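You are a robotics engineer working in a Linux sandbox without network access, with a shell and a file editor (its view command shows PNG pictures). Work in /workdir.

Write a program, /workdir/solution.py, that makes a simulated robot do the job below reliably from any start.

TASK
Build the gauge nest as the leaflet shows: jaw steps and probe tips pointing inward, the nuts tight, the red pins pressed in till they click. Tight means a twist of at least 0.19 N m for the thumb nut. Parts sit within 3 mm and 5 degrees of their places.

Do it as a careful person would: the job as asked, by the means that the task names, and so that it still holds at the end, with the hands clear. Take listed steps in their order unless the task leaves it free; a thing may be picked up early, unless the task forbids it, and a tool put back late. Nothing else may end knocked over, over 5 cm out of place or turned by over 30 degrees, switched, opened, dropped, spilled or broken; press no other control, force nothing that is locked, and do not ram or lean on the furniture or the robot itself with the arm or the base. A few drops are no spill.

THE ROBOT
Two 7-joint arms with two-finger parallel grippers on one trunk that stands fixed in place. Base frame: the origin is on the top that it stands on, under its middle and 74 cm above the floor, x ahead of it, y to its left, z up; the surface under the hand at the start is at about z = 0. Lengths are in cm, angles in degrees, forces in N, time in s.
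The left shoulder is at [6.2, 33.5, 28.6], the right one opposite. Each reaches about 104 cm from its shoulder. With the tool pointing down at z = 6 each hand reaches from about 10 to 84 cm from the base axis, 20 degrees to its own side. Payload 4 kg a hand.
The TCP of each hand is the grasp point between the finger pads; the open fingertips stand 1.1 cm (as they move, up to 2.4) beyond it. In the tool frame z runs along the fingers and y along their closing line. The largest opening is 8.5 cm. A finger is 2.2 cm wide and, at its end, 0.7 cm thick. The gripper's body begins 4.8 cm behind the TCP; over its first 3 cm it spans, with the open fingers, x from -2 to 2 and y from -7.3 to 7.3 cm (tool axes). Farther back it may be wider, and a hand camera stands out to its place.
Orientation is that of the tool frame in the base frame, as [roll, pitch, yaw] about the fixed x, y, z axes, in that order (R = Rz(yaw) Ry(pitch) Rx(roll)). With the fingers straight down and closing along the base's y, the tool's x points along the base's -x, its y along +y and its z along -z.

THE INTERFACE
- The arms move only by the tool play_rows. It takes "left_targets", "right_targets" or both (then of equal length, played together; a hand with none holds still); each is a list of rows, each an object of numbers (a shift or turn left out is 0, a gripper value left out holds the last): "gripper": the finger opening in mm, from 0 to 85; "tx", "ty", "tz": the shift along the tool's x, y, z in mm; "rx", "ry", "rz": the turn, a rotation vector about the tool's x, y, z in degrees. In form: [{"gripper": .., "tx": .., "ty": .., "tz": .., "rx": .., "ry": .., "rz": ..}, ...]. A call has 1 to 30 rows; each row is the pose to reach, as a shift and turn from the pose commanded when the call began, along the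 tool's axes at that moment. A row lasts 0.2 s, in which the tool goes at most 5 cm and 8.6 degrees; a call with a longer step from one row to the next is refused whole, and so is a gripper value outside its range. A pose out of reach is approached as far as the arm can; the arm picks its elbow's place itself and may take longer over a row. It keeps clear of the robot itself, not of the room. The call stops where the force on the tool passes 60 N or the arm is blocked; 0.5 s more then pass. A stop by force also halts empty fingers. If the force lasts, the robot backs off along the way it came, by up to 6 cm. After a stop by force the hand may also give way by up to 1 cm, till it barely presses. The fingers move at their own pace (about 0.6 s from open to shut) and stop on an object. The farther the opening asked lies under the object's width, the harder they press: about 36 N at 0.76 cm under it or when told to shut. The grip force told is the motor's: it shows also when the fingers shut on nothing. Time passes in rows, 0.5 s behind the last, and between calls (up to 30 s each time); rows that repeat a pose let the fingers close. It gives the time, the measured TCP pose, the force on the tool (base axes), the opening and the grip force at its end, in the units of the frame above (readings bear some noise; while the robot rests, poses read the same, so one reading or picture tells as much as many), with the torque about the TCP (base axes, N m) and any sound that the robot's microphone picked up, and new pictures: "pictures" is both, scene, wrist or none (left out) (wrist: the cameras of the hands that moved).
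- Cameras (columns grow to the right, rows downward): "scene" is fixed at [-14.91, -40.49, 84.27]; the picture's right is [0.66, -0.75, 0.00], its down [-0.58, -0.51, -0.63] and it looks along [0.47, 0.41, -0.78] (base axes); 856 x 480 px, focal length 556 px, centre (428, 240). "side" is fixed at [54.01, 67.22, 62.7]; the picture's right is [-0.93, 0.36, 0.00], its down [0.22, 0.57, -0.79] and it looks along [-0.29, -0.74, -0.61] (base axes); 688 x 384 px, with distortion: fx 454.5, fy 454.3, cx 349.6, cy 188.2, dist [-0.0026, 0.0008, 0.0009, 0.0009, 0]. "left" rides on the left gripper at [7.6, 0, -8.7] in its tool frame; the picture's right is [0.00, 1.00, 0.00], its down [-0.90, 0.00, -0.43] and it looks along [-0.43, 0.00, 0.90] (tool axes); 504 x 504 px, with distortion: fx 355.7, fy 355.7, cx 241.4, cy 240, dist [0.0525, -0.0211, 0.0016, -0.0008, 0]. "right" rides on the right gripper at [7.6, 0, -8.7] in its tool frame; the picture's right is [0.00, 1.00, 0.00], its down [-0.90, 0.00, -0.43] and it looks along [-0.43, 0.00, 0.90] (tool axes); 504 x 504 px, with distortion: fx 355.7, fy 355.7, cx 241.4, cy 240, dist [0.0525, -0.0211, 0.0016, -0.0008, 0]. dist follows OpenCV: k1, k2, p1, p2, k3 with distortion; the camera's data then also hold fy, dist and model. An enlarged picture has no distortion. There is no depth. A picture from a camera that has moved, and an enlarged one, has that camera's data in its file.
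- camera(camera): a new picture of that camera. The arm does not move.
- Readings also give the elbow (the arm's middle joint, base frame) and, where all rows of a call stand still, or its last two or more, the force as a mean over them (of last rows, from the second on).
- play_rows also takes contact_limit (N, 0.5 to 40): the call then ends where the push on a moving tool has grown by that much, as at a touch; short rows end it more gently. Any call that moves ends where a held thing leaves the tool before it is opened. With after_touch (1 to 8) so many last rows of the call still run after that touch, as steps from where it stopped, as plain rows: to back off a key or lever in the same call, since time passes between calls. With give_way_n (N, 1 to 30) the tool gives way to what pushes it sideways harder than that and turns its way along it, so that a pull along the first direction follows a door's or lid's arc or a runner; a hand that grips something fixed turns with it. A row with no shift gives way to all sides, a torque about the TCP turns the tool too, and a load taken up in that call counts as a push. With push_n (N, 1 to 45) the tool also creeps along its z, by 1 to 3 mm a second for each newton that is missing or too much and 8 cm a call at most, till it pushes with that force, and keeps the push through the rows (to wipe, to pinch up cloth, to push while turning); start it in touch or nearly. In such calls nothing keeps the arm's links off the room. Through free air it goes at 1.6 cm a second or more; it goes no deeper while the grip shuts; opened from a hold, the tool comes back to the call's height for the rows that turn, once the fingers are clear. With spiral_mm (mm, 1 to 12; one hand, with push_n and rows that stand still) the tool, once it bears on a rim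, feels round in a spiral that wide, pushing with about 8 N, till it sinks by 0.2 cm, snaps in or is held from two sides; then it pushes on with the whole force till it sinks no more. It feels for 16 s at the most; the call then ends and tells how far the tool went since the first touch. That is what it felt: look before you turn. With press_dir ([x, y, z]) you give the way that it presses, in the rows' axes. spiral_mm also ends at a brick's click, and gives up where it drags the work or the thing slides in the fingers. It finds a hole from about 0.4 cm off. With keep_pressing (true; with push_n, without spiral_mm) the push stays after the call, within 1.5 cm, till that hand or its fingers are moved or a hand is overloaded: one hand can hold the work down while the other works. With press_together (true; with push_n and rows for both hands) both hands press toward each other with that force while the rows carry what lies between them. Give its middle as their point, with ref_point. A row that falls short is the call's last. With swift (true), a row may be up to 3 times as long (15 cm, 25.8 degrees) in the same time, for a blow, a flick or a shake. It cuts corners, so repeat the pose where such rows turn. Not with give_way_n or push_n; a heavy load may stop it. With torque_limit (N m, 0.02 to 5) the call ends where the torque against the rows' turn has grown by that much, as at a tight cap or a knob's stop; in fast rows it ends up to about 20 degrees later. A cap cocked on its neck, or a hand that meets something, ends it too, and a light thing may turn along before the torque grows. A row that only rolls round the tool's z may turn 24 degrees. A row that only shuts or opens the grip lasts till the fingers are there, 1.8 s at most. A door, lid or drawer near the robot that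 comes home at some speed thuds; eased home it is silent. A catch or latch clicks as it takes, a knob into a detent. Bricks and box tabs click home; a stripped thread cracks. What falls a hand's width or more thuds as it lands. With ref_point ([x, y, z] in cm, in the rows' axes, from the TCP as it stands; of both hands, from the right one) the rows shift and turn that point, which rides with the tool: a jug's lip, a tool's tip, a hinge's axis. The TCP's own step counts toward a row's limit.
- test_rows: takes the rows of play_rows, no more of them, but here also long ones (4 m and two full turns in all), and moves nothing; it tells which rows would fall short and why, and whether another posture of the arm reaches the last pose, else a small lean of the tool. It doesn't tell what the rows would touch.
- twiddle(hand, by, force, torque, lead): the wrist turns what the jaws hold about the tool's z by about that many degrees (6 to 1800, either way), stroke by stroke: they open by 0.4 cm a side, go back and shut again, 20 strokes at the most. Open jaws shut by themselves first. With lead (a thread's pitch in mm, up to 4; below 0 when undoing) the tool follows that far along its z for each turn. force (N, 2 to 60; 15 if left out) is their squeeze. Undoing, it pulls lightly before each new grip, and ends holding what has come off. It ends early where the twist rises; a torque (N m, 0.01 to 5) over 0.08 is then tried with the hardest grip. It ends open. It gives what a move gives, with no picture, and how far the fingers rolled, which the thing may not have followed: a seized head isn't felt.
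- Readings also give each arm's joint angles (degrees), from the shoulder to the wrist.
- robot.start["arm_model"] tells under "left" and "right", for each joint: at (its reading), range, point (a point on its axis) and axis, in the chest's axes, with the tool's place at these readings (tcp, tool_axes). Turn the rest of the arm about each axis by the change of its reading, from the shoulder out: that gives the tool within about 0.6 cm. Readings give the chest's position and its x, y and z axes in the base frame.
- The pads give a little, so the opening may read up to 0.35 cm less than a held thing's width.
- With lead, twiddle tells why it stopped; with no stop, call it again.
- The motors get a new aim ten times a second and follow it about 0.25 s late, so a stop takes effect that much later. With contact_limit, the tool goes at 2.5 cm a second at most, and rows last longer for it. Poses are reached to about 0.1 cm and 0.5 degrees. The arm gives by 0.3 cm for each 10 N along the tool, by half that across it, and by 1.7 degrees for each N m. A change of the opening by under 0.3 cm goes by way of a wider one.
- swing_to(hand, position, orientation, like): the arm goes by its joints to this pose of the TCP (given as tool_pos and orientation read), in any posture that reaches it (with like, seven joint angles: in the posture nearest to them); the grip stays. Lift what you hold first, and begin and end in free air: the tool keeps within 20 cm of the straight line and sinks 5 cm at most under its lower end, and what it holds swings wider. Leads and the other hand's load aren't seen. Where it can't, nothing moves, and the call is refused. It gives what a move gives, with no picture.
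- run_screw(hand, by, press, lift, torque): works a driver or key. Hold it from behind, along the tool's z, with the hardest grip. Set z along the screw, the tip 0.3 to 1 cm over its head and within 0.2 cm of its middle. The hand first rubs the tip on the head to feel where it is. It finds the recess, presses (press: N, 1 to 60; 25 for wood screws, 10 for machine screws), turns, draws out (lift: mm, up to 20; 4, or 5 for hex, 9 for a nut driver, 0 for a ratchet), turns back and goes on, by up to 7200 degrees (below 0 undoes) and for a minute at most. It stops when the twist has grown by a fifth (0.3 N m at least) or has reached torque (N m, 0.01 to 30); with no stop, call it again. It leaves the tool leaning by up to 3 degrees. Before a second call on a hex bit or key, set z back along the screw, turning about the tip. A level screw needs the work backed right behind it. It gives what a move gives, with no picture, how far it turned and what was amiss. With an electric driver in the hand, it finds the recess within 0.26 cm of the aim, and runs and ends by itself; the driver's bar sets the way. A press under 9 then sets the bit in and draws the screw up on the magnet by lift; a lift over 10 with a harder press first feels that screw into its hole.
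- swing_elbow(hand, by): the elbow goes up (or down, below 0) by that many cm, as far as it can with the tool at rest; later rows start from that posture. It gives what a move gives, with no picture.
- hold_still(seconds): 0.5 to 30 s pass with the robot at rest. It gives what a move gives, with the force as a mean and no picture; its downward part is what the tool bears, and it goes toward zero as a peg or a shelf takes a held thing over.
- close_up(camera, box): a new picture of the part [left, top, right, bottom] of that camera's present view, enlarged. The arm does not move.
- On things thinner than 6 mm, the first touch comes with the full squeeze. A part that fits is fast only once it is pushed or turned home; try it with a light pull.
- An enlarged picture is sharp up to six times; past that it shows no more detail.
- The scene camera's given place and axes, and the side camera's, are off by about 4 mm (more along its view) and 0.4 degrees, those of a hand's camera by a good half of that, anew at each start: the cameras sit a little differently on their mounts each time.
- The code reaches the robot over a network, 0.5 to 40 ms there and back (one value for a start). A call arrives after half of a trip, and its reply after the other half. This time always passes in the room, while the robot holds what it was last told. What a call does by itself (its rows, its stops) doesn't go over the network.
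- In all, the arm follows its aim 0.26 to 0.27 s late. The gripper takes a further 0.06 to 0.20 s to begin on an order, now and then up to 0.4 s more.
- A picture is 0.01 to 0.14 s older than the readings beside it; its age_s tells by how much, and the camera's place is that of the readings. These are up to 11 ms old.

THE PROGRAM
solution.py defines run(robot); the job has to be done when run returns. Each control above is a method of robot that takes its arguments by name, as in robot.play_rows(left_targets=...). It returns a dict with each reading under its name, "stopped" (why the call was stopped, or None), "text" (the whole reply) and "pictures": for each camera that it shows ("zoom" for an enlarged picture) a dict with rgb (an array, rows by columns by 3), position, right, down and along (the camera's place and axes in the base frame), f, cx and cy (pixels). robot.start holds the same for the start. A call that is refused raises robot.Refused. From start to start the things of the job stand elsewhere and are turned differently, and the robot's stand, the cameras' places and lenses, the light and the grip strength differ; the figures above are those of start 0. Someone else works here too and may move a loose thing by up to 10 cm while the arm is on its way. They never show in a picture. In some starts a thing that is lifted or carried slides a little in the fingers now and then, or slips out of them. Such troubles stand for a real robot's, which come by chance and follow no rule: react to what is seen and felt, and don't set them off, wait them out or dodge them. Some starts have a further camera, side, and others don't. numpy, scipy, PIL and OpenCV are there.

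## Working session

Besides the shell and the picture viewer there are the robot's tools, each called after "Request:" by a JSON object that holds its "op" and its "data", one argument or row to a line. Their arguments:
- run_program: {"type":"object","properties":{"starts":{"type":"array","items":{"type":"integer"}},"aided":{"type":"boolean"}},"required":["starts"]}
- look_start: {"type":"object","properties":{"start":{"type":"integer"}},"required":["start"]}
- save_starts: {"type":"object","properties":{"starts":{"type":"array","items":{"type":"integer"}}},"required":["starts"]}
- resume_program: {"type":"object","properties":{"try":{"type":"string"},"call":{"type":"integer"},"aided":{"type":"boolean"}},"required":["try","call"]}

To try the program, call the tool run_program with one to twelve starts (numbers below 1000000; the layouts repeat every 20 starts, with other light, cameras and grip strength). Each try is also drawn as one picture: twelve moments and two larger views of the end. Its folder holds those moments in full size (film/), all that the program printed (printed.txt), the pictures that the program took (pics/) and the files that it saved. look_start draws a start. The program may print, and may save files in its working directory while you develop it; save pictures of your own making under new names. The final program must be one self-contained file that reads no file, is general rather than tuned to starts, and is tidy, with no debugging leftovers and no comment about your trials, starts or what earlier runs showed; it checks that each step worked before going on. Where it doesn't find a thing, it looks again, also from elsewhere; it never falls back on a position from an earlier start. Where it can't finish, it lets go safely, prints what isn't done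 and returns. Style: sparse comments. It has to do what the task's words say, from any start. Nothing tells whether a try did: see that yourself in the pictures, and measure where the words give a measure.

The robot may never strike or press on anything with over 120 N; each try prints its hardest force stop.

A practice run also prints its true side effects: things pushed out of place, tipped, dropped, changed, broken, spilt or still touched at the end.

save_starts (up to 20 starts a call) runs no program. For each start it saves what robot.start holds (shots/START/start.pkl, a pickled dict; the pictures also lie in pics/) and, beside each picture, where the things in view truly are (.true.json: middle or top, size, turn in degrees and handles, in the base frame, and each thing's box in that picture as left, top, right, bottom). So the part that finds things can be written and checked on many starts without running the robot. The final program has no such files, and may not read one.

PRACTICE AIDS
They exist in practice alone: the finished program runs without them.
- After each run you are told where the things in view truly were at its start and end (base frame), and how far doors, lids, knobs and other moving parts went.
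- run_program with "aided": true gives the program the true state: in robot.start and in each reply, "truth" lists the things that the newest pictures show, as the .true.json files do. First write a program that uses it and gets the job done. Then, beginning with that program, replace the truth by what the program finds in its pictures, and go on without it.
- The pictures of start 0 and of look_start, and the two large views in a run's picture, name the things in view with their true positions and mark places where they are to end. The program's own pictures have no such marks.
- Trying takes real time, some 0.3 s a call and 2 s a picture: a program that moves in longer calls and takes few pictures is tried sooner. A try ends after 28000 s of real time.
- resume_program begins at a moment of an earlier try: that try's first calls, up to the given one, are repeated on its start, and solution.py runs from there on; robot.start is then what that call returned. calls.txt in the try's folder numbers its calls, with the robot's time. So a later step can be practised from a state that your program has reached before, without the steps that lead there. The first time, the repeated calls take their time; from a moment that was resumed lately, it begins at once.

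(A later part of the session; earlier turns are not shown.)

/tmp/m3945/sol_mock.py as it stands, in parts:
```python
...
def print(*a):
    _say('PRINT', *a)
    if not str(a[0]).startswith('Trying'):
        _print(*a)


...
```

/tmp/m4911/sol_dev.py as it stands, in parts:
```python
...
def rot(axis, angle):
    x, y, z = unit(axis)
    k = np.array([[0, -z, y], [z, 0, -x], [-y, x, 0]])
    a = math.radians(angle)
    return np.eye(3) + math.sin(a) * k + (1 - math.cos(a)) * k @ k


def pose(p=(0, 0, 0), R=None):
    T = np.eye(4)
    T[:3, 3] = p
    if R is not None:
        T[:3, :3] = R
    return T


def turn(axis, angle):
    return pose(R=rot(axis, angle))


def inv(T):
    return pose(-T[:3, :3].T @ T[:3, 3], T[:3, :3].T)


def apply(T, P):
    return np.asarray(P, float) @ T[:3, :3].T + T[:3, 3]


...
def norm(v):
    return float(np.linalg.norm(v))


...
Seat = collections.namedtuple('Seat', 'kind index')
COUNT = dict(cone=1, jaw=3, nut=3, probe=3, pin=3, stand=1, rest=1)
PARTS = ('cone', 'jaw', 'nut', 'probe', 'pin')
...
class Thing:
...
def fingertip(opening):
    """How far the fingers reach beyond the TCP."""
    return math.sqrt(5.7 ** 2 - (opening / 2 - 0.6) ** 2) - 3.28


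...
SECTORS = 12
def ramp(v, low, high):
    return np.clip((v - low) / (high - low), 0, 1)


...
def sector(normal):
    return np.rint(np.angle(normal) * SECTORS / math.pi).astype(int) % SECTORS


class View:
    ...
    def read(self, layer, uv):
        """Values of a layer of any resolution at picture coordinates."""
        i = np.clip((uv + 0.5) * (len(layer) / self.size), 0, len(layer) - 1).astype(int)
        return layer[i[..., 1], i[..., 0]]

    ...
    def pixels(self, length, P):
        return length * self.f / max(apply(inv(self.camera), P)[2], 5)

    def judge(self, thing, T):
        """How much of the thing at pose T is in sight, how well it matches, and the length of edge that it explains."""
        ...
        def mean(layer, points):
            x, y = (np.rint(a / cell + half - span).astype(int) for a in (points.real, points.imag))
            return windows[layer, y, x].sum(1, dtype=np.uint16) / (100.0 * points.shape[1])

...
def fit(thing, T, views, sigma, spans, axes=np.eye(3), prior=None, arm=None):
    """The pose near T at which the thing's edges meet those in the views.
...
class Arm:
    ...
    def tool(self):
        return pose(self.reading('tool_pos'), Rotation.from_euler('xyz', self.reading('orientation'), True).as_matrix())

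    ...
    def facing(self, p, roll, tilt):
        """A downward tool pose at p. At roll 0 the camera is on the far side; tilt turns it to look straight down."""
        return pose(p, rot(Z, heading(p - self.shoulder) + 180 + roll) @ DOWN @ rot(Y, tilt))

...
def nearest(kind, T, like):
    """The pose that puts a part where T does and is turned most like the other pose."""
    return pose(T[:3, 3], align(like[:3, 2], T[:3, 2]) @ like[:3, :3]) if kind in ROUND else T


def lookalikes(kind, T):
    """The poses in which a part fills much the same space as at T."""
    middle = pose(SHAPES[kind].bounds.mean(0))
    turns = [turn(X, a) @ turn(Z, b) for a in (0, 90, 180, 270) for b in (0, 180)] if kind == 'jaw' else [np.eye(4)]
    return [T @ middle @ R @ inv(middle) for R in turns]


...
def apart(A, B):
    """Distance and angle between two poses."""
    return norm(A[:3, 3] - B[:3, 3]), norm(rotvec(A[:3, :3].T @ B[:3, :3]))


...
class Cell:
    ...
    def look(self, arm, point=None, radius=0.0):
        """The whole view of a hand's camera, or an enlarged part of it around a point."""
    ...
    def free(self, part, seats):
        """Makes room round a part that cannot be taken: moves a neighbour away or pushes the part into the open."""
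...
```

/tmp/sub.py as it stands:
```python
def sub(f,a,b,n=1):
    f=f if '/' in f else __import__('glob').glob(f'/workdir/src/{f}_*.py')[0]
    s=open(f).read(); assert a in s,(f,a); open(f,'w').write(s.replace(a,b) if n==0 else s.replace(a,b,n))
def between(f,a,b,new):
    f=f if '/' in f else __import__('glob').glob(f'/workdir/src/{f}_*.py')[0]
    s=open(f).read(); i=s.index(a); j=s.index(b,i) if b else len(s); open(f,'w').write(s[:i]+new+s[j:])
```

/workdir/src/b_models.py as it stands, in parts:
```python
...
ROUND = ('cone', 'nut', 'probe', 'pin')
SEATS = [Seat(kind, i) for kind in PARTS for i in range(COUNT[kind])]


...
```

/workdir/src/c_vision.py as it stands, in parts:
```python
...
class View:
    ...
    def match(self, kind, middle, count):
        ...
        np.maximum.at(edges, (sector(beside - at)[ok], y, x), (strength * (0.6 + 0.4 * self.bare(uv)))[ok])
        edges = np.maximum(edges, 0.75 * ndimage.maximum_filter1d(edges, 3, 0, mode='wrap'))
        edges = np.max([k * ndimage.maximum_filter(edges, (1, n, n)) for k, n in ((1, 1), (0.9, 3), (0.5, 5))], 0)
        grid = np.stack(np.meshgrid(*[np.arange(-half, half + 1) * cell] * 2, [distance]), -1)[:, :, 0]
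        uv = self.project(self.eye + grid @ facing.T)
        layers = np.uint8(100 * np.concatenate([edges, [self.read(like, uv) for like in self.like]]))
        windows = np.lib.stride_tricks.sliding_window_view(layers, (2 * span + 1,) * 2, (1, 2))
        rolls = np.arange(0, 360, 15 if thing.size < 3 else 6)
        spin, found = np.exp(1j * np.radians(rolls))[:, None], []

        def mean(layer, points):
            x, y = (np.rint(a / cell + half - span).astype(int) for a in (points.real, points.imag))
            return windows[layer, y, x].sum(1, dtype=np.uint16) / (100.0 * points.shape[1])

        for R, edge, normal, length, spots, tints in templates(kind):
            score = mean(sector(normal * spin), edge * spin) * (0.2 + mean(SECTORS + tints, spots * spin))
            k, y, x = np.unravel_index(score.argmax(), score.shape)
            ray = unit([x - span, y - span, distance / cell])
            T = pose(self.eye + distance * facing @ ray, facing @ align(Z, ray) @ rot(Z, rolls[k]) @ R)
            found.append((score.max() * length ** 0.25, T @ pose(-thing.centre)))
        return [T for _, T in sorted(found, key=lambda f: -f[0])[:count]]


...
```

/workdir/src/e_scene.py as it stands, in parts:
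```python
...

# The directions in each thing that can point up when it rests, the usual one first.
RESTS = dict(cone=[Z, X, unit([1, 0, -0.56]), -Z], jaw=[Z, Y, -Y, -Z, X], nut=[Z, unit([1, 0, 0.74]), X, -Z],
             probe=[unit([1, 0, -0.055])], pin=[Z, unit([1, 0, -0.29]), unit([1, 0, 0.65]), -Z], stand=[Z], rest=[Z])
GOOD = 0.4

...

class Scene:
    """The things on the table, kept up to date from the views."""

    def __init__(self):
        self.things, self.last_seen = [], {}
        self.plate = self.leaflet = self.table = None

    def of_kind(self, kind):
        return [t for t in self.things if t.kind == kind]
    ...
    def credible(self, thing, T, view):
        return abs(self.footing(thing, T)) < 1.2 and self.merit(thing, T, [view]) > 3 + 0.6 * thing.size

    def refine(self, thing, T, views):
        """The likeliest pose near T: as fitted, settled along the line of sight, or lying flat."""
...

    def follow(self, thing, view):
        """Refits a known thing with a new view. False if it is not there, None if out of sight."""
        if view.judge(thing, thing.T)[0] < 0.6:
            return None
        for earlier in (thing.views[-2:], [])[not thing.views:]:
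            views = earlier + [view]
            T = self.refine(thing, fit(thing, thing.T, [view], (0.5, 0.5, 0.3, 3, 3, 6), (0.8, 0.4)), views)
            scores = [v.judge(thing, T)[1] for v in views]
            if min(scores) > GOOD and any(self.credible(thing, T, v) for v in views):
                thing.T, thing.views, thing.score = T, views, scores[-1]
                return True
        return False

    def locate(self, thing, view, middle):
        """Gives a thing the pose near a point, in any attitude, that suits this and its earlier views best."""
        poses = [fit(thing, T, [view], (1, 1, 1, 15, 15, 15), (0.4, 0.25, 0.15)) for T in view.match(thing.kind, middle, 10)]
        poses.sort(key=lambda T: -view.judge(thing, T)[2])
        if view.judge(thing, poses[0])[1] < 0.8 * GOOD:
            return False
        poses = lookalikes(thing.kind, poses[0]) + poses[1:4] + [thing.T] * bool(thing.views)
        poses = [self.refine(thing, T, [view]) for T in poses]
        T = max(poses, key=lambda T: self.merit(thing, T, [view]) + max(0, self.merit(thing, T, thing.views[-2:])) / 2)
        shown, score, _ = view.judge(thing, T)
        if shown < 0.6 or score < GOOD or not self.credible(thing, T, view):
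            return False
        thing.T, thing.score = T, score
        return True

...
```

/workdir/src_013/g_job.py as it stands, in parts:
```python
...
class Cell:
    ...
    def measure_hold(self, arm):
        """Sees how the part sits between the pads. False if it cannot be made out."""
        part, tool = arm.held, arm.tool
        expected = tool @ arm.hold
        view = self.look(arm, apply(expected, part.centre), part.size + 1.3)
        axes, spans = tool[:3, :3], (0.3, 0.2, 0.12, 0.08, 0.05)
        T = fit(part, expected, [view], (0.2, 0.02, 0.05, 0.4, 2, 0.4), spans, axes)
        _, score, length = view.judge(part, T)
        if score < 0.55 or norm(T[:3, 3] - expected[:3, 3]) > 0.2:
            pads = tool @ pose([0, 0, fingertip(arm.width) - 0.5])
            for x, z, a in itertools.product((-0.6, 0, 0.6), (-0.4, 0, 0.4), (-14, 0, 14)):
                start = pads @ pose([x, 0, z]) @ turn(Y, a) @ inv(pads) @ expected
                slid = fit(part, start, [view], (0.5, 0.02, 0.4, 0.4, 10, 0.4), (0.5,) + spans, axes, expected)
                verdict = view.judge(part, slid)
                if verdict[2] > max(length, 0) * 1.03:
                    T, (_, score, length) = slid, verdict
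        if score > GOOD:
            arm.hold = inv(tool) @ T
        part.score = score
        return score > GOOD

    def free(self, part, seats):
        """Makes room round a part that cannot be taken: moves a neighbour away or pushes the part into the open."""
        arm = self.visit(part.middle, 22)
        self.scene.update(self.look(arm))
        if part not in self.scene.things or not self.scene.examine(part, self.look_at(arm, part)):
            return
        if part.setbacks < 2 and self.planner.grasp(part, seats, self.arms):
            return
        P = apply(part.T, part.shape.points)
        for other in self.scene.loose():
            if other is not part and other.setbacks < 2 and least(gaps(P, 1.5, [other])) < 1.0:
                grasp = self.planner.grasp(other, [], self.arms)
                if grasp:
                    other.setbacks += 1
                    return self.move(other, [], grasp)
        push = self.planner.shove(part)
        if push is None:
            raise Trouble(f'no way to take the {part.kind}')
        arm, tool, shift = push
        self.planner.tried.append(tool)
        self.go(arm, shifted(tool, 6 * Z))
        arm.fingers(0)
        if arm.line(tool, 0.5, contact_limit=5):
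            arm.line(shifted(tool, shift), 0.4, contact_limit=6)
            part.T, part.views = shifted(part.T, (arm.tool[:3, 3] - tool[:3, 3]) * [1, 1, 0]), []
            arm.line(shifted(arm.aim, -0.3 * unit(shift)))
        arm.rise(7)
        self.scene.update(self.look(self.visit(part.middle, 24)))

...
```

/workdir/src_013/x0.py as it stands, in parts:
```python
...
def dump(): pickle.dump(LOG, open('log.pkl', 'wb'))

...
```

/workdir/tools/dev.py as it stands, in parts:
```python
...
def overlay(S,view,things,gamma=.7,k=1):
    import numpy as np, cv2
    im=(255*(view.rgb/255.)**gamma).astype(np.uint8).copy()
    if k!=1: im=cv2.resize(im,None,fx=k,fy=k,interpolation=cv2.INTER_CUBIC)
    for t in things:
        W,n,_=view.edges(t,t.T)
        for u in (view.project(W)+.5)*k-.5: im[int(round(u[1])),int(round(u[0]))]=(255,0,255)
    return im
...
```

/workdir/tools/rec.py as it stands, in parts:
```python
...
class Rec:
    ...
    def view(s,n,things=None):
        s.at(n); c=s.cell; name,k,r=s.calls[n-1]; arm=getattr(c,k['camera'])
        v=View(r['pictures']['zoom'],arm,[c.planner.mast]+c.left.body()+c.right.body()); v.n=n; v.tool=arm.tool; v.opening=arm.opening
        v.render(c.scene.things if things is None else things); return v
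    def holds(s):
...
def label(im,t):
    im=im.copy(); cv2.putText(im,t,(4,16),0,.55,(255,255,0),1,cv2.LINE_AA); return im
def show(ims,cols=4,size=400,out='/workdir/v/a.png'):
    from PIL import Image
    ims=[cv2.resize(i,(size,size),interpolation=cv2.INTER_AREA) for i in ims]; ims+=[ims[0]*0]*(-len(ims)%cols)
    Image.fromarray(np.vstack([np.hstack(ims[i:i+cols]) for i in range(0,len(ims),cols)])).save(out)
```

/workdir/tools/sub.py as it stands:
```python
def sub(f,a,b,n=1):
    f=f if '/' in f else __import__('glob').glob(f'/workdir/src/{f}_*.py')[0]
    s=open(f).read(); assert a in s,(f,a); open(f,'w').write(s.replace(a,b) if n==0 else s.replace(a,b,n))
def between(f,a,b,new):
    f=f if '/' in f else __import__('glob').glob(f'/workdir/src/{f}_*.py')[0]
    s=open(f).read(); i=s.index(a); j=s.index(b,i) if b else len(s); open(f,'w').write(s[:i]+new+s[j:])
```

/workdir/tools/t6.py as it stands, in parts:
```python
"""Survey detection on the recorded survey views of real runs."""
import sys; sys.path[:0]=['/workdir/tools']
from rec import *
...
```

View /workdir/v/a.png

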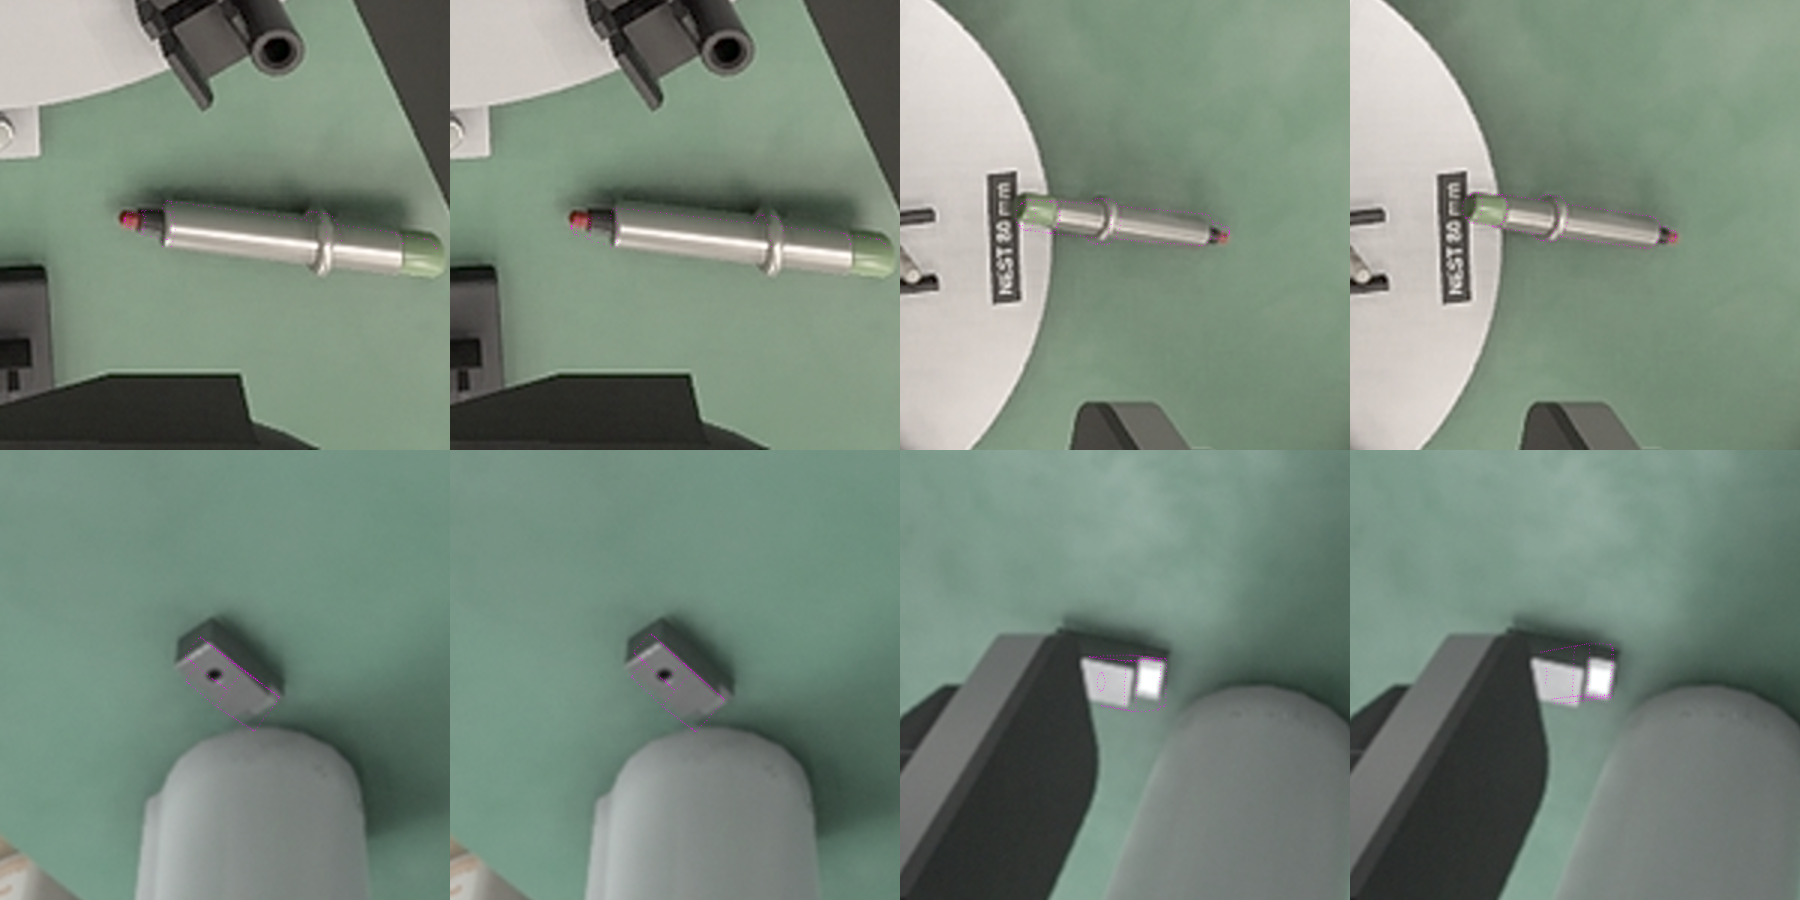

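```bash
cd /workdir && export OMP_NUM_THREADS=1 OPENBLAS_NUM_THREADS=1 && cat > /tmp/e.py <<'E'
import sys; sys.path[:0]=['/workdir/tools']
from sub import *
s=open('/workdir/src/e_scene.py').read()
i=s.index('# The directions in each thing'); j=s.index('GOOD = 0.4')
rests=s[i:j]; sub('e',rests,'')
sub('b',"SEATS = [Seat(kind, i) for kind in PARTS for i in range(COUNT[kind])]\n","SEATS = [Seat(kind, i) for kind in PARTS for i in range(COUNT[kind])]\n"+rests)
sub('c',"""            score = mean(sector(normal * spin), edge * spin) * (0.2 + mean(SECTORS + tints, spots * spin))
""","""            slant = np.degrees(abs(np.arccos(np.clip(ups @ R[:, 2], -1, 1)) - math.acos(RESTS[kind][0][2])))
            score = mean(sector(normal * spin), edge * spin) * (0.2 + mean(SECTORS + tints, spots * spin))
            score *= 1 + 0.25 * ramp(slant, 18, 9)[:, None, None]
""")
sub('c',"""        spin, found = np.exp(1j * np.radians(rolls))[:, None], []
""","""        spin, ups, found = np.exp(1j * np.radians(rolls))[:, None], np.array([facing[2] @ rot(Z, a) for a in rolls]), []
""")
sub('e',"> 3 + 0.6 * thing.size","> (4.5 if thing.kind == 'jaw' else 3)")
between('e',"    def follow(self","    def locate(self",'''    def follow(self, thing, view):
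        """Refits a known thing with a new view. False if it is not there, None if the view does not tell."""
        if view.judge(thing, thing.T)[0] < 0.6:
            return None
        for earlier in (thing.views[-2:], [])[not thing.views:]:
            views = earlier + [view]
            T = self.refine(thing, fit(thing, thing.T, [view], (0.5, 0.5, 0.3, 3, 3, 6), (0.8, 0.4)), views)
            scores = [v.judge(thing, T)[1] for v in views]
            if min(scores) > GOOD and any(self.credible(thing, T, v) for v in views):
                thing.T, thing.views, thing.score = T, views, scores[-1]
                return True
        far = view.pixels(1, thing.middle) < 20
        return None if far and len(thing.views) > 1 and view.judge(thing, thing.T)[1] > 0.7 * GOOD else False

''')
E
python /tmp/e.py; (python tools/t6.py 0 2 7 9 101 103 > /tmp/t4a.txt 2>&1; python tools/t4.py 1 3 4 5 >> /tmp/t4a.txt 2>&1 ) & python tools/t6.py 12 15 16 18 19 2>&1 | cut -c1-500; python tools/t4.py 6 7 8 9 10 11 | cut -c1-300; wait; cut -c1-300 /tmp/t4a.txt
```

```text
014_start12 14 t32 min 0.54 []
014_start15 14 t24 min 0.61 ['jaw[33.6, -27.0, 0.9] e[-0.0, -0.0, 0.1] yaw-1 up-0.00 s0.61 n3']
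014_start16 14 t22 min 0.43 []
014_start18 14 t29 min 0.50 []
014_start19 14 t30 min 0.57 []
6 True [ -5.5 -56.   71.5  69. ] [33.03  8.09] -0.0 t 2.0 25.2 min 0.50 []
7 True [ -5.  -46.   71.   68.5] [32.91 17.99] -0.0 t 1.7 21.7 min 0.40 ['EXTRA stand[37.9, 37.9, 1.3] s0.40']
8 True [ -5.  -55.5  71.   68.5] [33.05  8.02] -0.1 t 1.8 20.8 min 0.47 []
9 True [ -5.5 -65.5  71.   62. ] [32.98 -1.99] 0.1 t 1.9 24.2 min 0.42 ['MISS leaflet[60.3, -5.2, 13.3]', 'EXTRA leaflet[60.9, -9.3, 13.3] s0.00']
10 True [ -5.5 -60.5  71.   67. ] [33.02  2.96] -0.0 t 1.9 19.8 min 0.51 ['EXTRA jaw[53.5, -7.7, 3.0] s0.51']
11 True [ -5.5 -56.5  71.   68.5] [32.98  8.01] -0.0 t 1.8 17.7 min 0.53 []
013_start0 14 t28 min 0.49 ['EXTRA rest[33.1, 36.5, 1.2] s0.79']
013_start2 14 t26 min 0.55 ['EXTRA rest[37.1, 31.5, 1.3] s0.80']
013_start7 14 t26 min 0.50 []
013_start9 14 t29 min 0.52 ['jaw[2.5, -24.3, 0.9] e[0.2, -0.2, -0.0] yaw5 up1.00 s0.52 n1']
014_start101 14 t31 min 0.56 []
014_start103 14 t31 min 0.55 ['cone[25.9, -39.0, 2.6] e[0.0, 0.1, 0.5] s0.79 n2', 'jaw[46.2, -27.8, 0.9] e[-0.1, -0.1, 0.5] yaw-0 up0.97 s0.86 n1', 'MISS probe[28.8, 37.1, 0.8]']
1 True [ -5.  -56.   71.   68.5] [33.02  7.99] -0.0 t 2.0 18.9 min 0.46 []
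3 True [ -5.5 -55.5  71.   69. ] [33.03  8.  ] 0.0 t 1.7 21.4 min 0.51 []
4 True [ -5.5 -46.   71.   68.5] [33.   18.01] -0.0 t 1.8 20.9 min 0.41 ['EXTRA stand[38.0, 37.8, 1.3] s0.41']
5 True [ -5.5 -46.   71.   68.5] [32.96 18.06] 0.0 t 1.8 22.7 min 0.42 ['EXTRA stand[38.0, 38.0, 1.3] s0.42']
```

```bash
cd /workdir && export OMP_NUM_THREADS=1 OPENBLAS_NUM_THREADS=1 && python - <<'E'
import sys; sys.path[:0]=['/workdir/tools']
from rec import *
ims=[]
for run in ('013_start0','013_start2','013_start7','013_start9'):
    r=Rec(run); H=r.holds(); print(run,[(n,k,s) for n,k,h,s in H])
    for n,k,h,s in H:
        if s<0.66:
            v=r.view(n); th=Thing(k,v.tool@h); ims.append(label(overlay(S,v,[th]),f'{run[9:]} V{n} {s}'))
print(len(ims)); show(ims[:20],5,380)
E
```

```text
013_start0 [(46, 'probe', 0.56), (67, 'probe', 0.63), (87, 'cone', 0.81), (107, 'jaw', 0.81), (129, 'jaw', 0.91), (153, 'jaw', 0.55), (155, 'jaw', 0.6), (159, 'jaw', 0.57), (163, 'jaw', 0.56), (167, 'jaw', 0.57), (250, 'jaw', 0.81), (271, 'nut', 0.85), (301, 'nut', 0.76), (337, 'nut', 0.84), (368, 'probe', 0.69), (389, 'probe', 0.63), (410, 'probe', 0.51), (432, 'pin', 0.59), (450, 'pin', 0.72), (470, 'pin', 0.77), (493, 'pin', 0.79), (516, 'pin', 0.7)]
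013_start2 [(46, 'probe', 0.48), (65, 'pin', 0.79), (100, 'cone', 0.85), (120, 'jaw', 0.86), (153, 'jaw', 0.92), (193, 'jaw', 0.56), (211, 'jaw', 0.91), (232, 'nut', 0.85), (262, 'nut', 0.88), (292, 'nut', 0.88), (321, 'probe', 0.68), (341, 'probe', 0.74), (391, 'probe', 0.71), (410, 'probe', 0.75), (433, 'pin', 0.72), (476, 'pin', 0.61), (496, 'pin', 0.85), (521, 'pin', 0.77)]
013_start7 [(46, 'cone', 0.83), (66, 'jaw', 0.91), (87, 'jaw', 0.59), (90, 'jaw', 0.62), (111, 'jaw', 0.76), (172, 'jaw', 0.85), (195, 'nut', 0.86), (238, 'nut', 0.84), (270, 'nut', 0.85), (300, 'probe', 0.77), (336, 'probe', 0.74), (360, 'probe', 0.57), (380, 'pin', 0.75), (403, 'pin', 0.73), (426, 'pin', 0.66)]
013_start9 [(46, 'probe', 0.45), (64, 'jaw', 0.79), (82, 'pin', 0.8), (102, 'cone', 0.77), (140, 'jaw', 0.9), (161, 'jaw', 0.48), (205, 'jaw', 0.66), (226, 'jaw', 0.67), (262, 'jaw', 0.48), (293, 'jaw', 0.7), (313, 'jaw', 0.51), (331, 'jaw', 0.69), (349, 'jaw', 0.6), (374, 'jaw', 0.65), (392, 'jaw', 0.54), (417, 'jaw', 0.81), (435, 'jaw', 0.56), (459, 'jaw', 0.64), (461, 'jaw', 0.74), (528, 'jaw', 0.77), (546, 'jaw', 0.67), (571, 'jaw', 0.69), (613, 'jaw', 0.5), (634, 'jaw', 0.64), (805, 'jaw', 0.51), (829, 'jaw', 0.77), (847, 'jaw', 0.55), (866, 'jaw', 0.71), (885, 'jaw', 0.89), (905, 'nut', 0.83), (949, 'nut', 0.88), (980, 'nut', 0.72)]
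29
```

View /workdir/v/a.png

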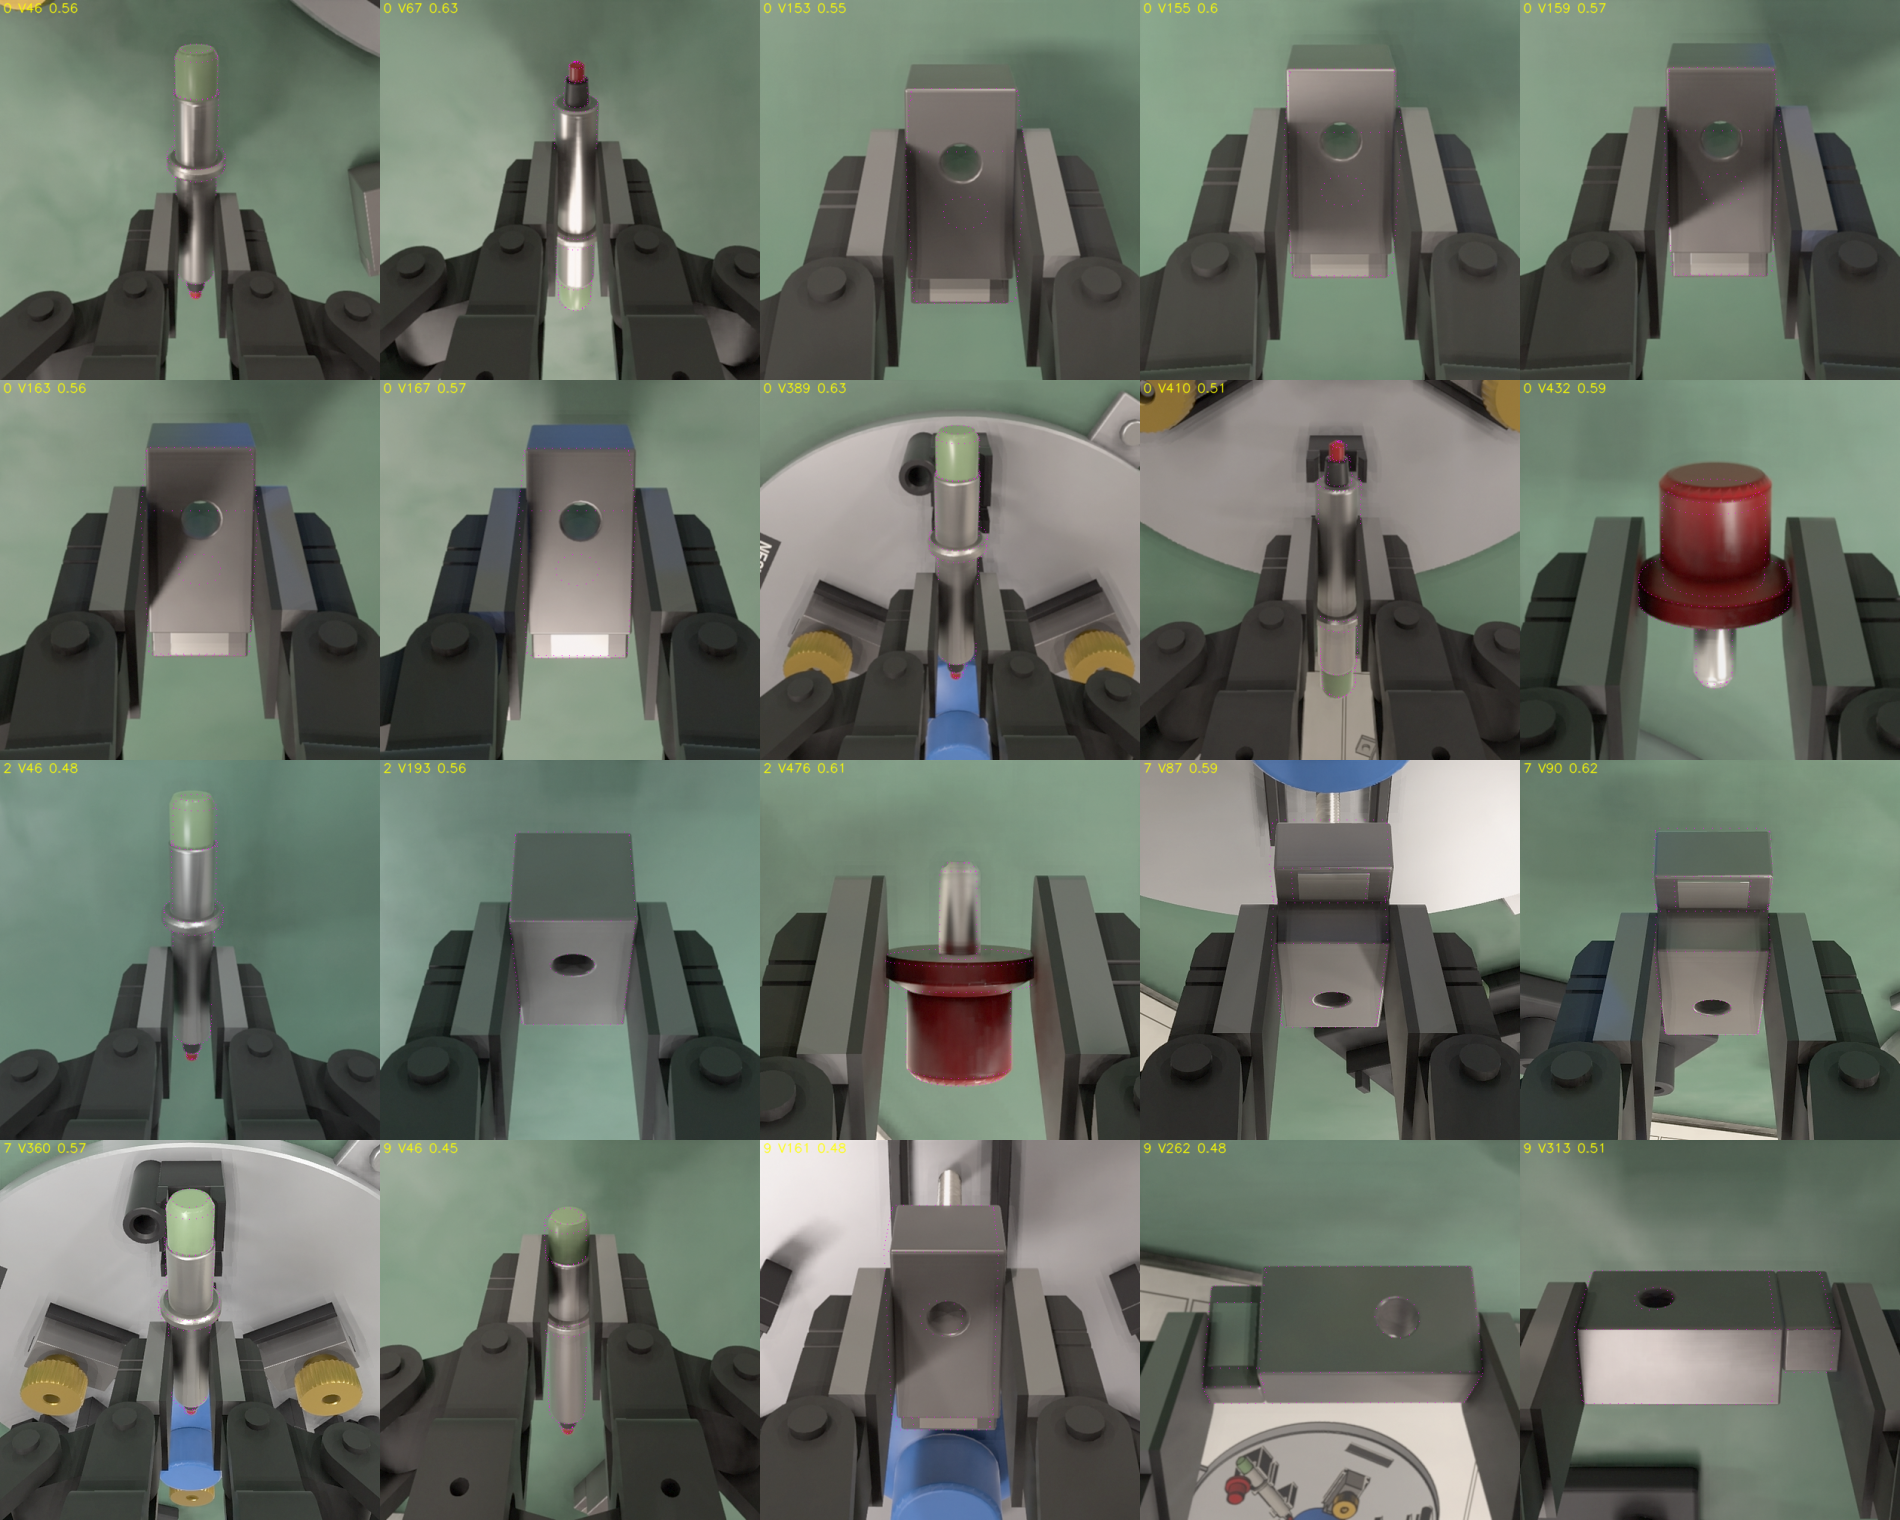

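```bash
cd /workdir && export OMP_NUM_THREADS=1 OPENBLAS_NUM_THREADS=1 && cat > /tmp/e.py <<'E'
import sys; sys.path[:0]=['/workdir/tools']
from sub import *
sub('e',"class Scene:",'''def in_hand(part, view, pads, expected):
    """The pose of a held part: near the expected one, unless it has plainly slid or turned between the pads."""
    def ranked(poses, sigma, spans):
        return sorted((fit(part, T, [view], sigma, spans, pads[:3, :3]) for T in poses), key=lambda T: -view.judge(part, T)[2])

    def slides(T, *ranges):
        return [pads @ pose([x, 0, z]) @ turn(Y, a) @ inv(pads) @ T for x, z, a in itertools.product(*ranges)]

    coarse, fine, loose = (0.5, 0.3), (0.3, 0.2, 0.12, 0.08, 0.05), (0.5, 0.02, 0.4, 0.4, 10, 0.4)
    kept = ranked([expected], (0.2, 0.02, 0.05, 0.4, 2, 0.4), fine)[0]
    _, score, length = view.judge(part, kept)
    if score > 0.78 and norm(kept[:3, 3] - expected[:3, 3]) < 0.2:
        return kept
    poses = ranked(slides(expected, (-0.8, 0, 0.8), (-0.3, 0.4), range(-36, 37, 12)), loose, coarse)[:5]
    poses = ranked([kept] + poses, loose, fine)
    if part.kind == 'jaw':
        others = [P for T in lookalikes(part.kind, poses[0]) for P in slides(T, (-0.4, 0.4), [0], (-10, 0, 10))]
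        poses = ranked(poses[:1] + ranked(others, loose, coarse)[:5], loose, fine)
    return poses[0] if view.judge(part, poses[0])[2] > length + 0.08 * abs(length) + 0.3 else kept


class Scene:''')
between('g',"        view = self.look(arm, apply(expected, part.centre)","    def free(",'''        view = self.look(arm, apply(expected, part.centre), part.size + 1.5)
        T = in_hand(part, view, tool @ pose([0, 0, fingertip(arm.width) - 0.5]), expected)
        part.score = view.judge(part, T)[1]
        if part.score > GOOD:
            arm.hold = inv(tool) @ T
        return part.score > GOOD

''')
E
python /tmp/e.py; cat > tools/t7.py <<'E'
import sys; sys.path[:0]=['/workdir/tools']
from rec import *
rng=np.random.default_rng(0); ims=[]
for run in sys.argv[1:]:
    r=Rec('013_start'+run)
    for n,k,h,s in r.holds()[:24]:
        v=r.view(n); th=Thing(k,v.tool@h); pads=v.tool@pose([0,0,fingertip(v.opening)-.5]); t0=time.time()
        T=in_hand(th,v,pads,th.T); d=apart(nearest(k,T,th.T),th.T); sc=v.judge(th,T)[1]
        line=f'{run} V{n} {k} s{v.judge(th,th.T)[1]:.2f}->{sc:.2f} d{d[0]:.2f},{d[1]:.0f} t{time.time()-t0:.0f} |'
        if d[0]>.15 or d[1]>3 or sc<.6: th.T=T; ims.append(label(overlay(S,v,[th]),f'{run} V{n} {sc:.2f}'))
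        for _ in range(2):
            x,z,a=rng.uniform(-.8,.8),rng.uniform(-.5,.2),rng.uniform(-30,30)
            E=pads@pose([x,0,z])@turn(Y,a)@inv(pads)@T
            U=in_hand(th,v,pads,E); d=apart(nearest(k,U,T),T); line+=f' {d[0]:.2f},{d[1]:.0f}'+('!' if d[0]>.15 or d[1]>3 else '')
        print(line,flush=True)
pickle.dump(ims,open(f'/tmp/t7_{sys.argv[1]}.pkl','wb'))
E
timeout 560 python tools/t7.py 0 7 > /tmp/a.txt 2>&1 & timeout 560 python tools/t7.py 9 2 > /tmp/b.txt 2>&1; wait; paste /tmp/a.txt /tmp/b.txt | expand -t 70
```

```text
0 V46 probe s0.57->0.58 d0.01,0 t1 | 0.01,0 0.03,0                    9 V46 probe s0.46->0.63 d0.51,2 t1 | 0.53,2! 0.12,0
0 V67 probe s0.62->0.70 d0.19,1 t1 | 0.59,4! 0.24,1!                  9 V64 jaw s0.82->0.84 d0.01,0 t0 | 0.01,0 0.05,0
0 V87 cone s0.81->0.81 d0.01,0 t0 | 0.05,0 0.06,1                     9 V82 pin s0.80->0.79 d0.01,0 t0 | 0.04,1 0.01,0
0 V107 jaw s0.81->0.84 d0.02,0 t0 | 0.06,0 0.06,0                     9 V102 cone s0.77->0.80 d0.03,0 t0 | 0.02,0 0.02,0
0 V129 jaw s0.91->0.91 d0.01,0 t0 | 0.16,0! 0.16,0!                   9 V140 jaw s0.89->0.91 d0.01,0 t0 | 0.04,0 0.04,0
0 V153 jaw s0.57->0.82 d0.34,17 t1 | 0.01,0 0.01,0                    9 V161 jaw s0.50->0.92 d0.13,0 t1 | 0.11,0 0.11,0
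0 V155 jaw s0.62->0.81 d0.38,17 t1 | 0.00,0 0.00,0                    9 V205 jaw s0.71->0.71 d0.01,0 t2 | 0.03,0 0.03,0
0 V159 jaw s0.58->0.82 d0.35,17 t1 | 0.01,0 0.00,0                    9 V226 jaw s0.70->0.84 d0.11,1 t1 | 0.04,0 0.02,0
0 V163 jaw s0.57->0.85 d0.37,17 t2 | 0.00,0 0.00,0                    9 V262 jaw s0.55->0.55 d0.01,0 t2 | 0.12,2 0.13,2
0 V167 jaw s0.57->0.82 d0.39,17 t1 | 0.00,0 0.00,0                    9 V293 jaw s0.73->0.74 d0.02,1 t2 | 0.06,1 0.06,1
0 V250 jaw s0.82->0.85 d0.01,0 t0 | 0.11,0 0.11,0                     9 V313 jaw s0.52->0.65 d0.12,0 t2 | 0.08,0 0.01,0
0 V271 nut s0.85->0.86 d0.02,0 t0 | 0.05,0 0.05,0                     9 V331 jaw s0.71->0.84 d0.05,1 t1 | 0.01,0 0.01,0
0 V301 nut s0.75->0.83 d0.03,1 t0 | 0.19,0! 0.06,1                    9 V349 jaw s0.62->0.77 d0.06,1 t1 | 0.20,0! 0.01,0
0 V337 nut s0.84->0.84 d0.01,0 t0 | 0.14,0 0.14,0                     9 V374 jaw s0.69->0.77 d0.04,1 t1 | 0.04,1 0.04,0
0 V368 probe s0.68->0.73 d0.23,1 t1 | 0.26,1! 0.31,1!                 9 V392 jaw s0.59->0.66 d0.02,0 t1 | 0.23,1! 0.21,1!
0 V389 probe s0.65->0.74 d0.06,0 t1 | 0.01,0 0.01,0                   9 V417 jaw s0.82->0.83 d0.05,1 t0 | 0.09,1 0.09,1
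0 V410 probe s0.52->0.72 d0.13,1 t1 | 0.03,0 0.02,0                   9 V435 jaw s0.52->0.76 d0.11,0 t2 | 0.02,0 0.02,0
0 V432 pin s0.59->0.74 d1.13,2 t1 | 0.01,0 0.01,0                     9 V459 jaw s0.68->0.80 d0.27,3 t2 | 0.03,0 0.03,0
0 V450 pin s0.70->0.73 d0.03,0 t1 | 0.20,1! 0.20,1!                   9 V461 jaw s0.79->0.79 d0.02,1 t0 | 0.06,1 0.06,1
0 V470 pin s0.78->0.82 d0.03,0 t0 | 0.10,1 0.17,1!                    9 V528 jaw s0.77->0.79 d0.02,1 t0 | 0.09,1 0.19,1!
0 V493 pin s0.79->0.79 d0.02,0 t0 | 0.02,0 0.02,0                     9 V546 jaw s0.63->0.81 d0.09,0 t2 | 0.02,0 0.00,0
0 V516 pin s0.71->0.73 d0.04,1 t1 | 0.13,0 0.21,3!                    9 V571 jaw s0.72->0.73 d0.01,0 t1 | 0.35,4! 0.09,3
7 V46 cone s0.82->0.83 d0.01,0 t0 | 0.01,0 0.04,1                     9 V613 jaw s0.57->0.65 d0.13,0 t2 | 0.09,0 0.02,0
7 V66 jaw s0.91->0.93 d0.01,0 t0 | 0.07,0 0.07,0                      9 V634 jaw s0.62->0.79 d0.10,0 t2 | 0.01,0 0.01,0
7 V87 jaw s0.60->0.89 d0.14,0 t2 | 0.02,0 0.03,0                      2 V46 probe s0.49->0.61 d0.18,1 t1 | 0.10,1 0.01,0
7 V90 jaw s0.69->0.77 d0.24,1 t2 | 0.00,0 0.00,0                      2 V65 pin s0.79->0.80 d0.02,0 t0 | 0.07,2 0.02,0
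7 V111 jaw s0.80->0.86 d0.02,0 t0 | 0.19,1! 0.19,1!                   2 V100 cone s0.86->0.85 d0.01,0 t0 | 0.01,0 0.01,0
7 V172 jaw s0.85->0.85 d0.01,0 t0 | 0.05,0 2.20,180!                  2 V120 jaw s0.87->0.88 d0.02,0 t0 | 0.07,0 0.07,0
7 V195 nut s0.87->0.88 d0.02,1 t0 | 0.02,0 0.02,0                     2 V153 jaw s0.92->0.92 d0.02,0 t0 | 0.07,0 0.07,0
7 V238 nut s0.86->0.92 d0.03,1 t0 | 0.05,0 0.05,0                     2 V193 jaw s0.66->0.66 d0.01,0 t1 | 0.04,0 0.04,0
7 V270 nut s0.83->0.88 d0.03,1 t0 | 0.18,1! 0.18,1!                   2 V211 jaw s0.90->0.92 d0.01,0 t0 | 0.11,1 0.12,1
7 V300 probe s0.78->0.77 d0.01,0 t1 | 0.21,1! 0.37,3!                 2 V232 nut s0.86->0.88 d0.01,0 t0 | 0.15,0! 0.13,0
7 V336 probe s0.74->0.75 d0.01,0 t1 | 0.15,1 0.29,1!                  2 V262 nut s0.89->0.89 d0.02,0 t0 | 0.02,0 0.02,0
7 V360 probe s0.59->0.73 d0.06,0 t1 | 0.01,0 0.05,0                   2 V292 nut s0.88->0.90 d0.02,0 t0 | 0.09,0 0.08,0
7 V380 pin s0.76->0.79 d0.03,0 t0 | 0.14,1 0.13,1                     2 V321 probe s0.69->0.75 d0.04,0 t1 | 0.01,0 0.00,0
7 V403 pin s0.73->0.77 d0.03,0 t1 | 0.12,1 0.13,1                     2 V341 probe s0.74->0.76 d0.01,0 t1 | 0.05,0 0.02,0
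7 V426 pin s0.68->0.74 d0.02,0 t1 | 0.12,1 0.12,2                     2 V391 probe s0.70->0.70 d0.01,0 t1 | 0.13,1 0.18,1!
                                                                      2 V410 probe s0.75->0.76 d0.01,0 t1 | 0.05,1 0.08,1
                                                                      2 V433 pin s0.71->0.72 d0.04,1 t1 | 0.14,0 0.13,0
                                                                      2 V476 pin s0.61->0.73 d0.30,7 t1 | 0.05,0 0.05,0
                                                                      2 V496 pin s0.84->0.85 d0.01,0 t0 | 0.02,0 0.04,0
                                                                      2 V521 pin s0.76->0.76 d0.03,1 t1 | 0.05,1 0.06,0
```

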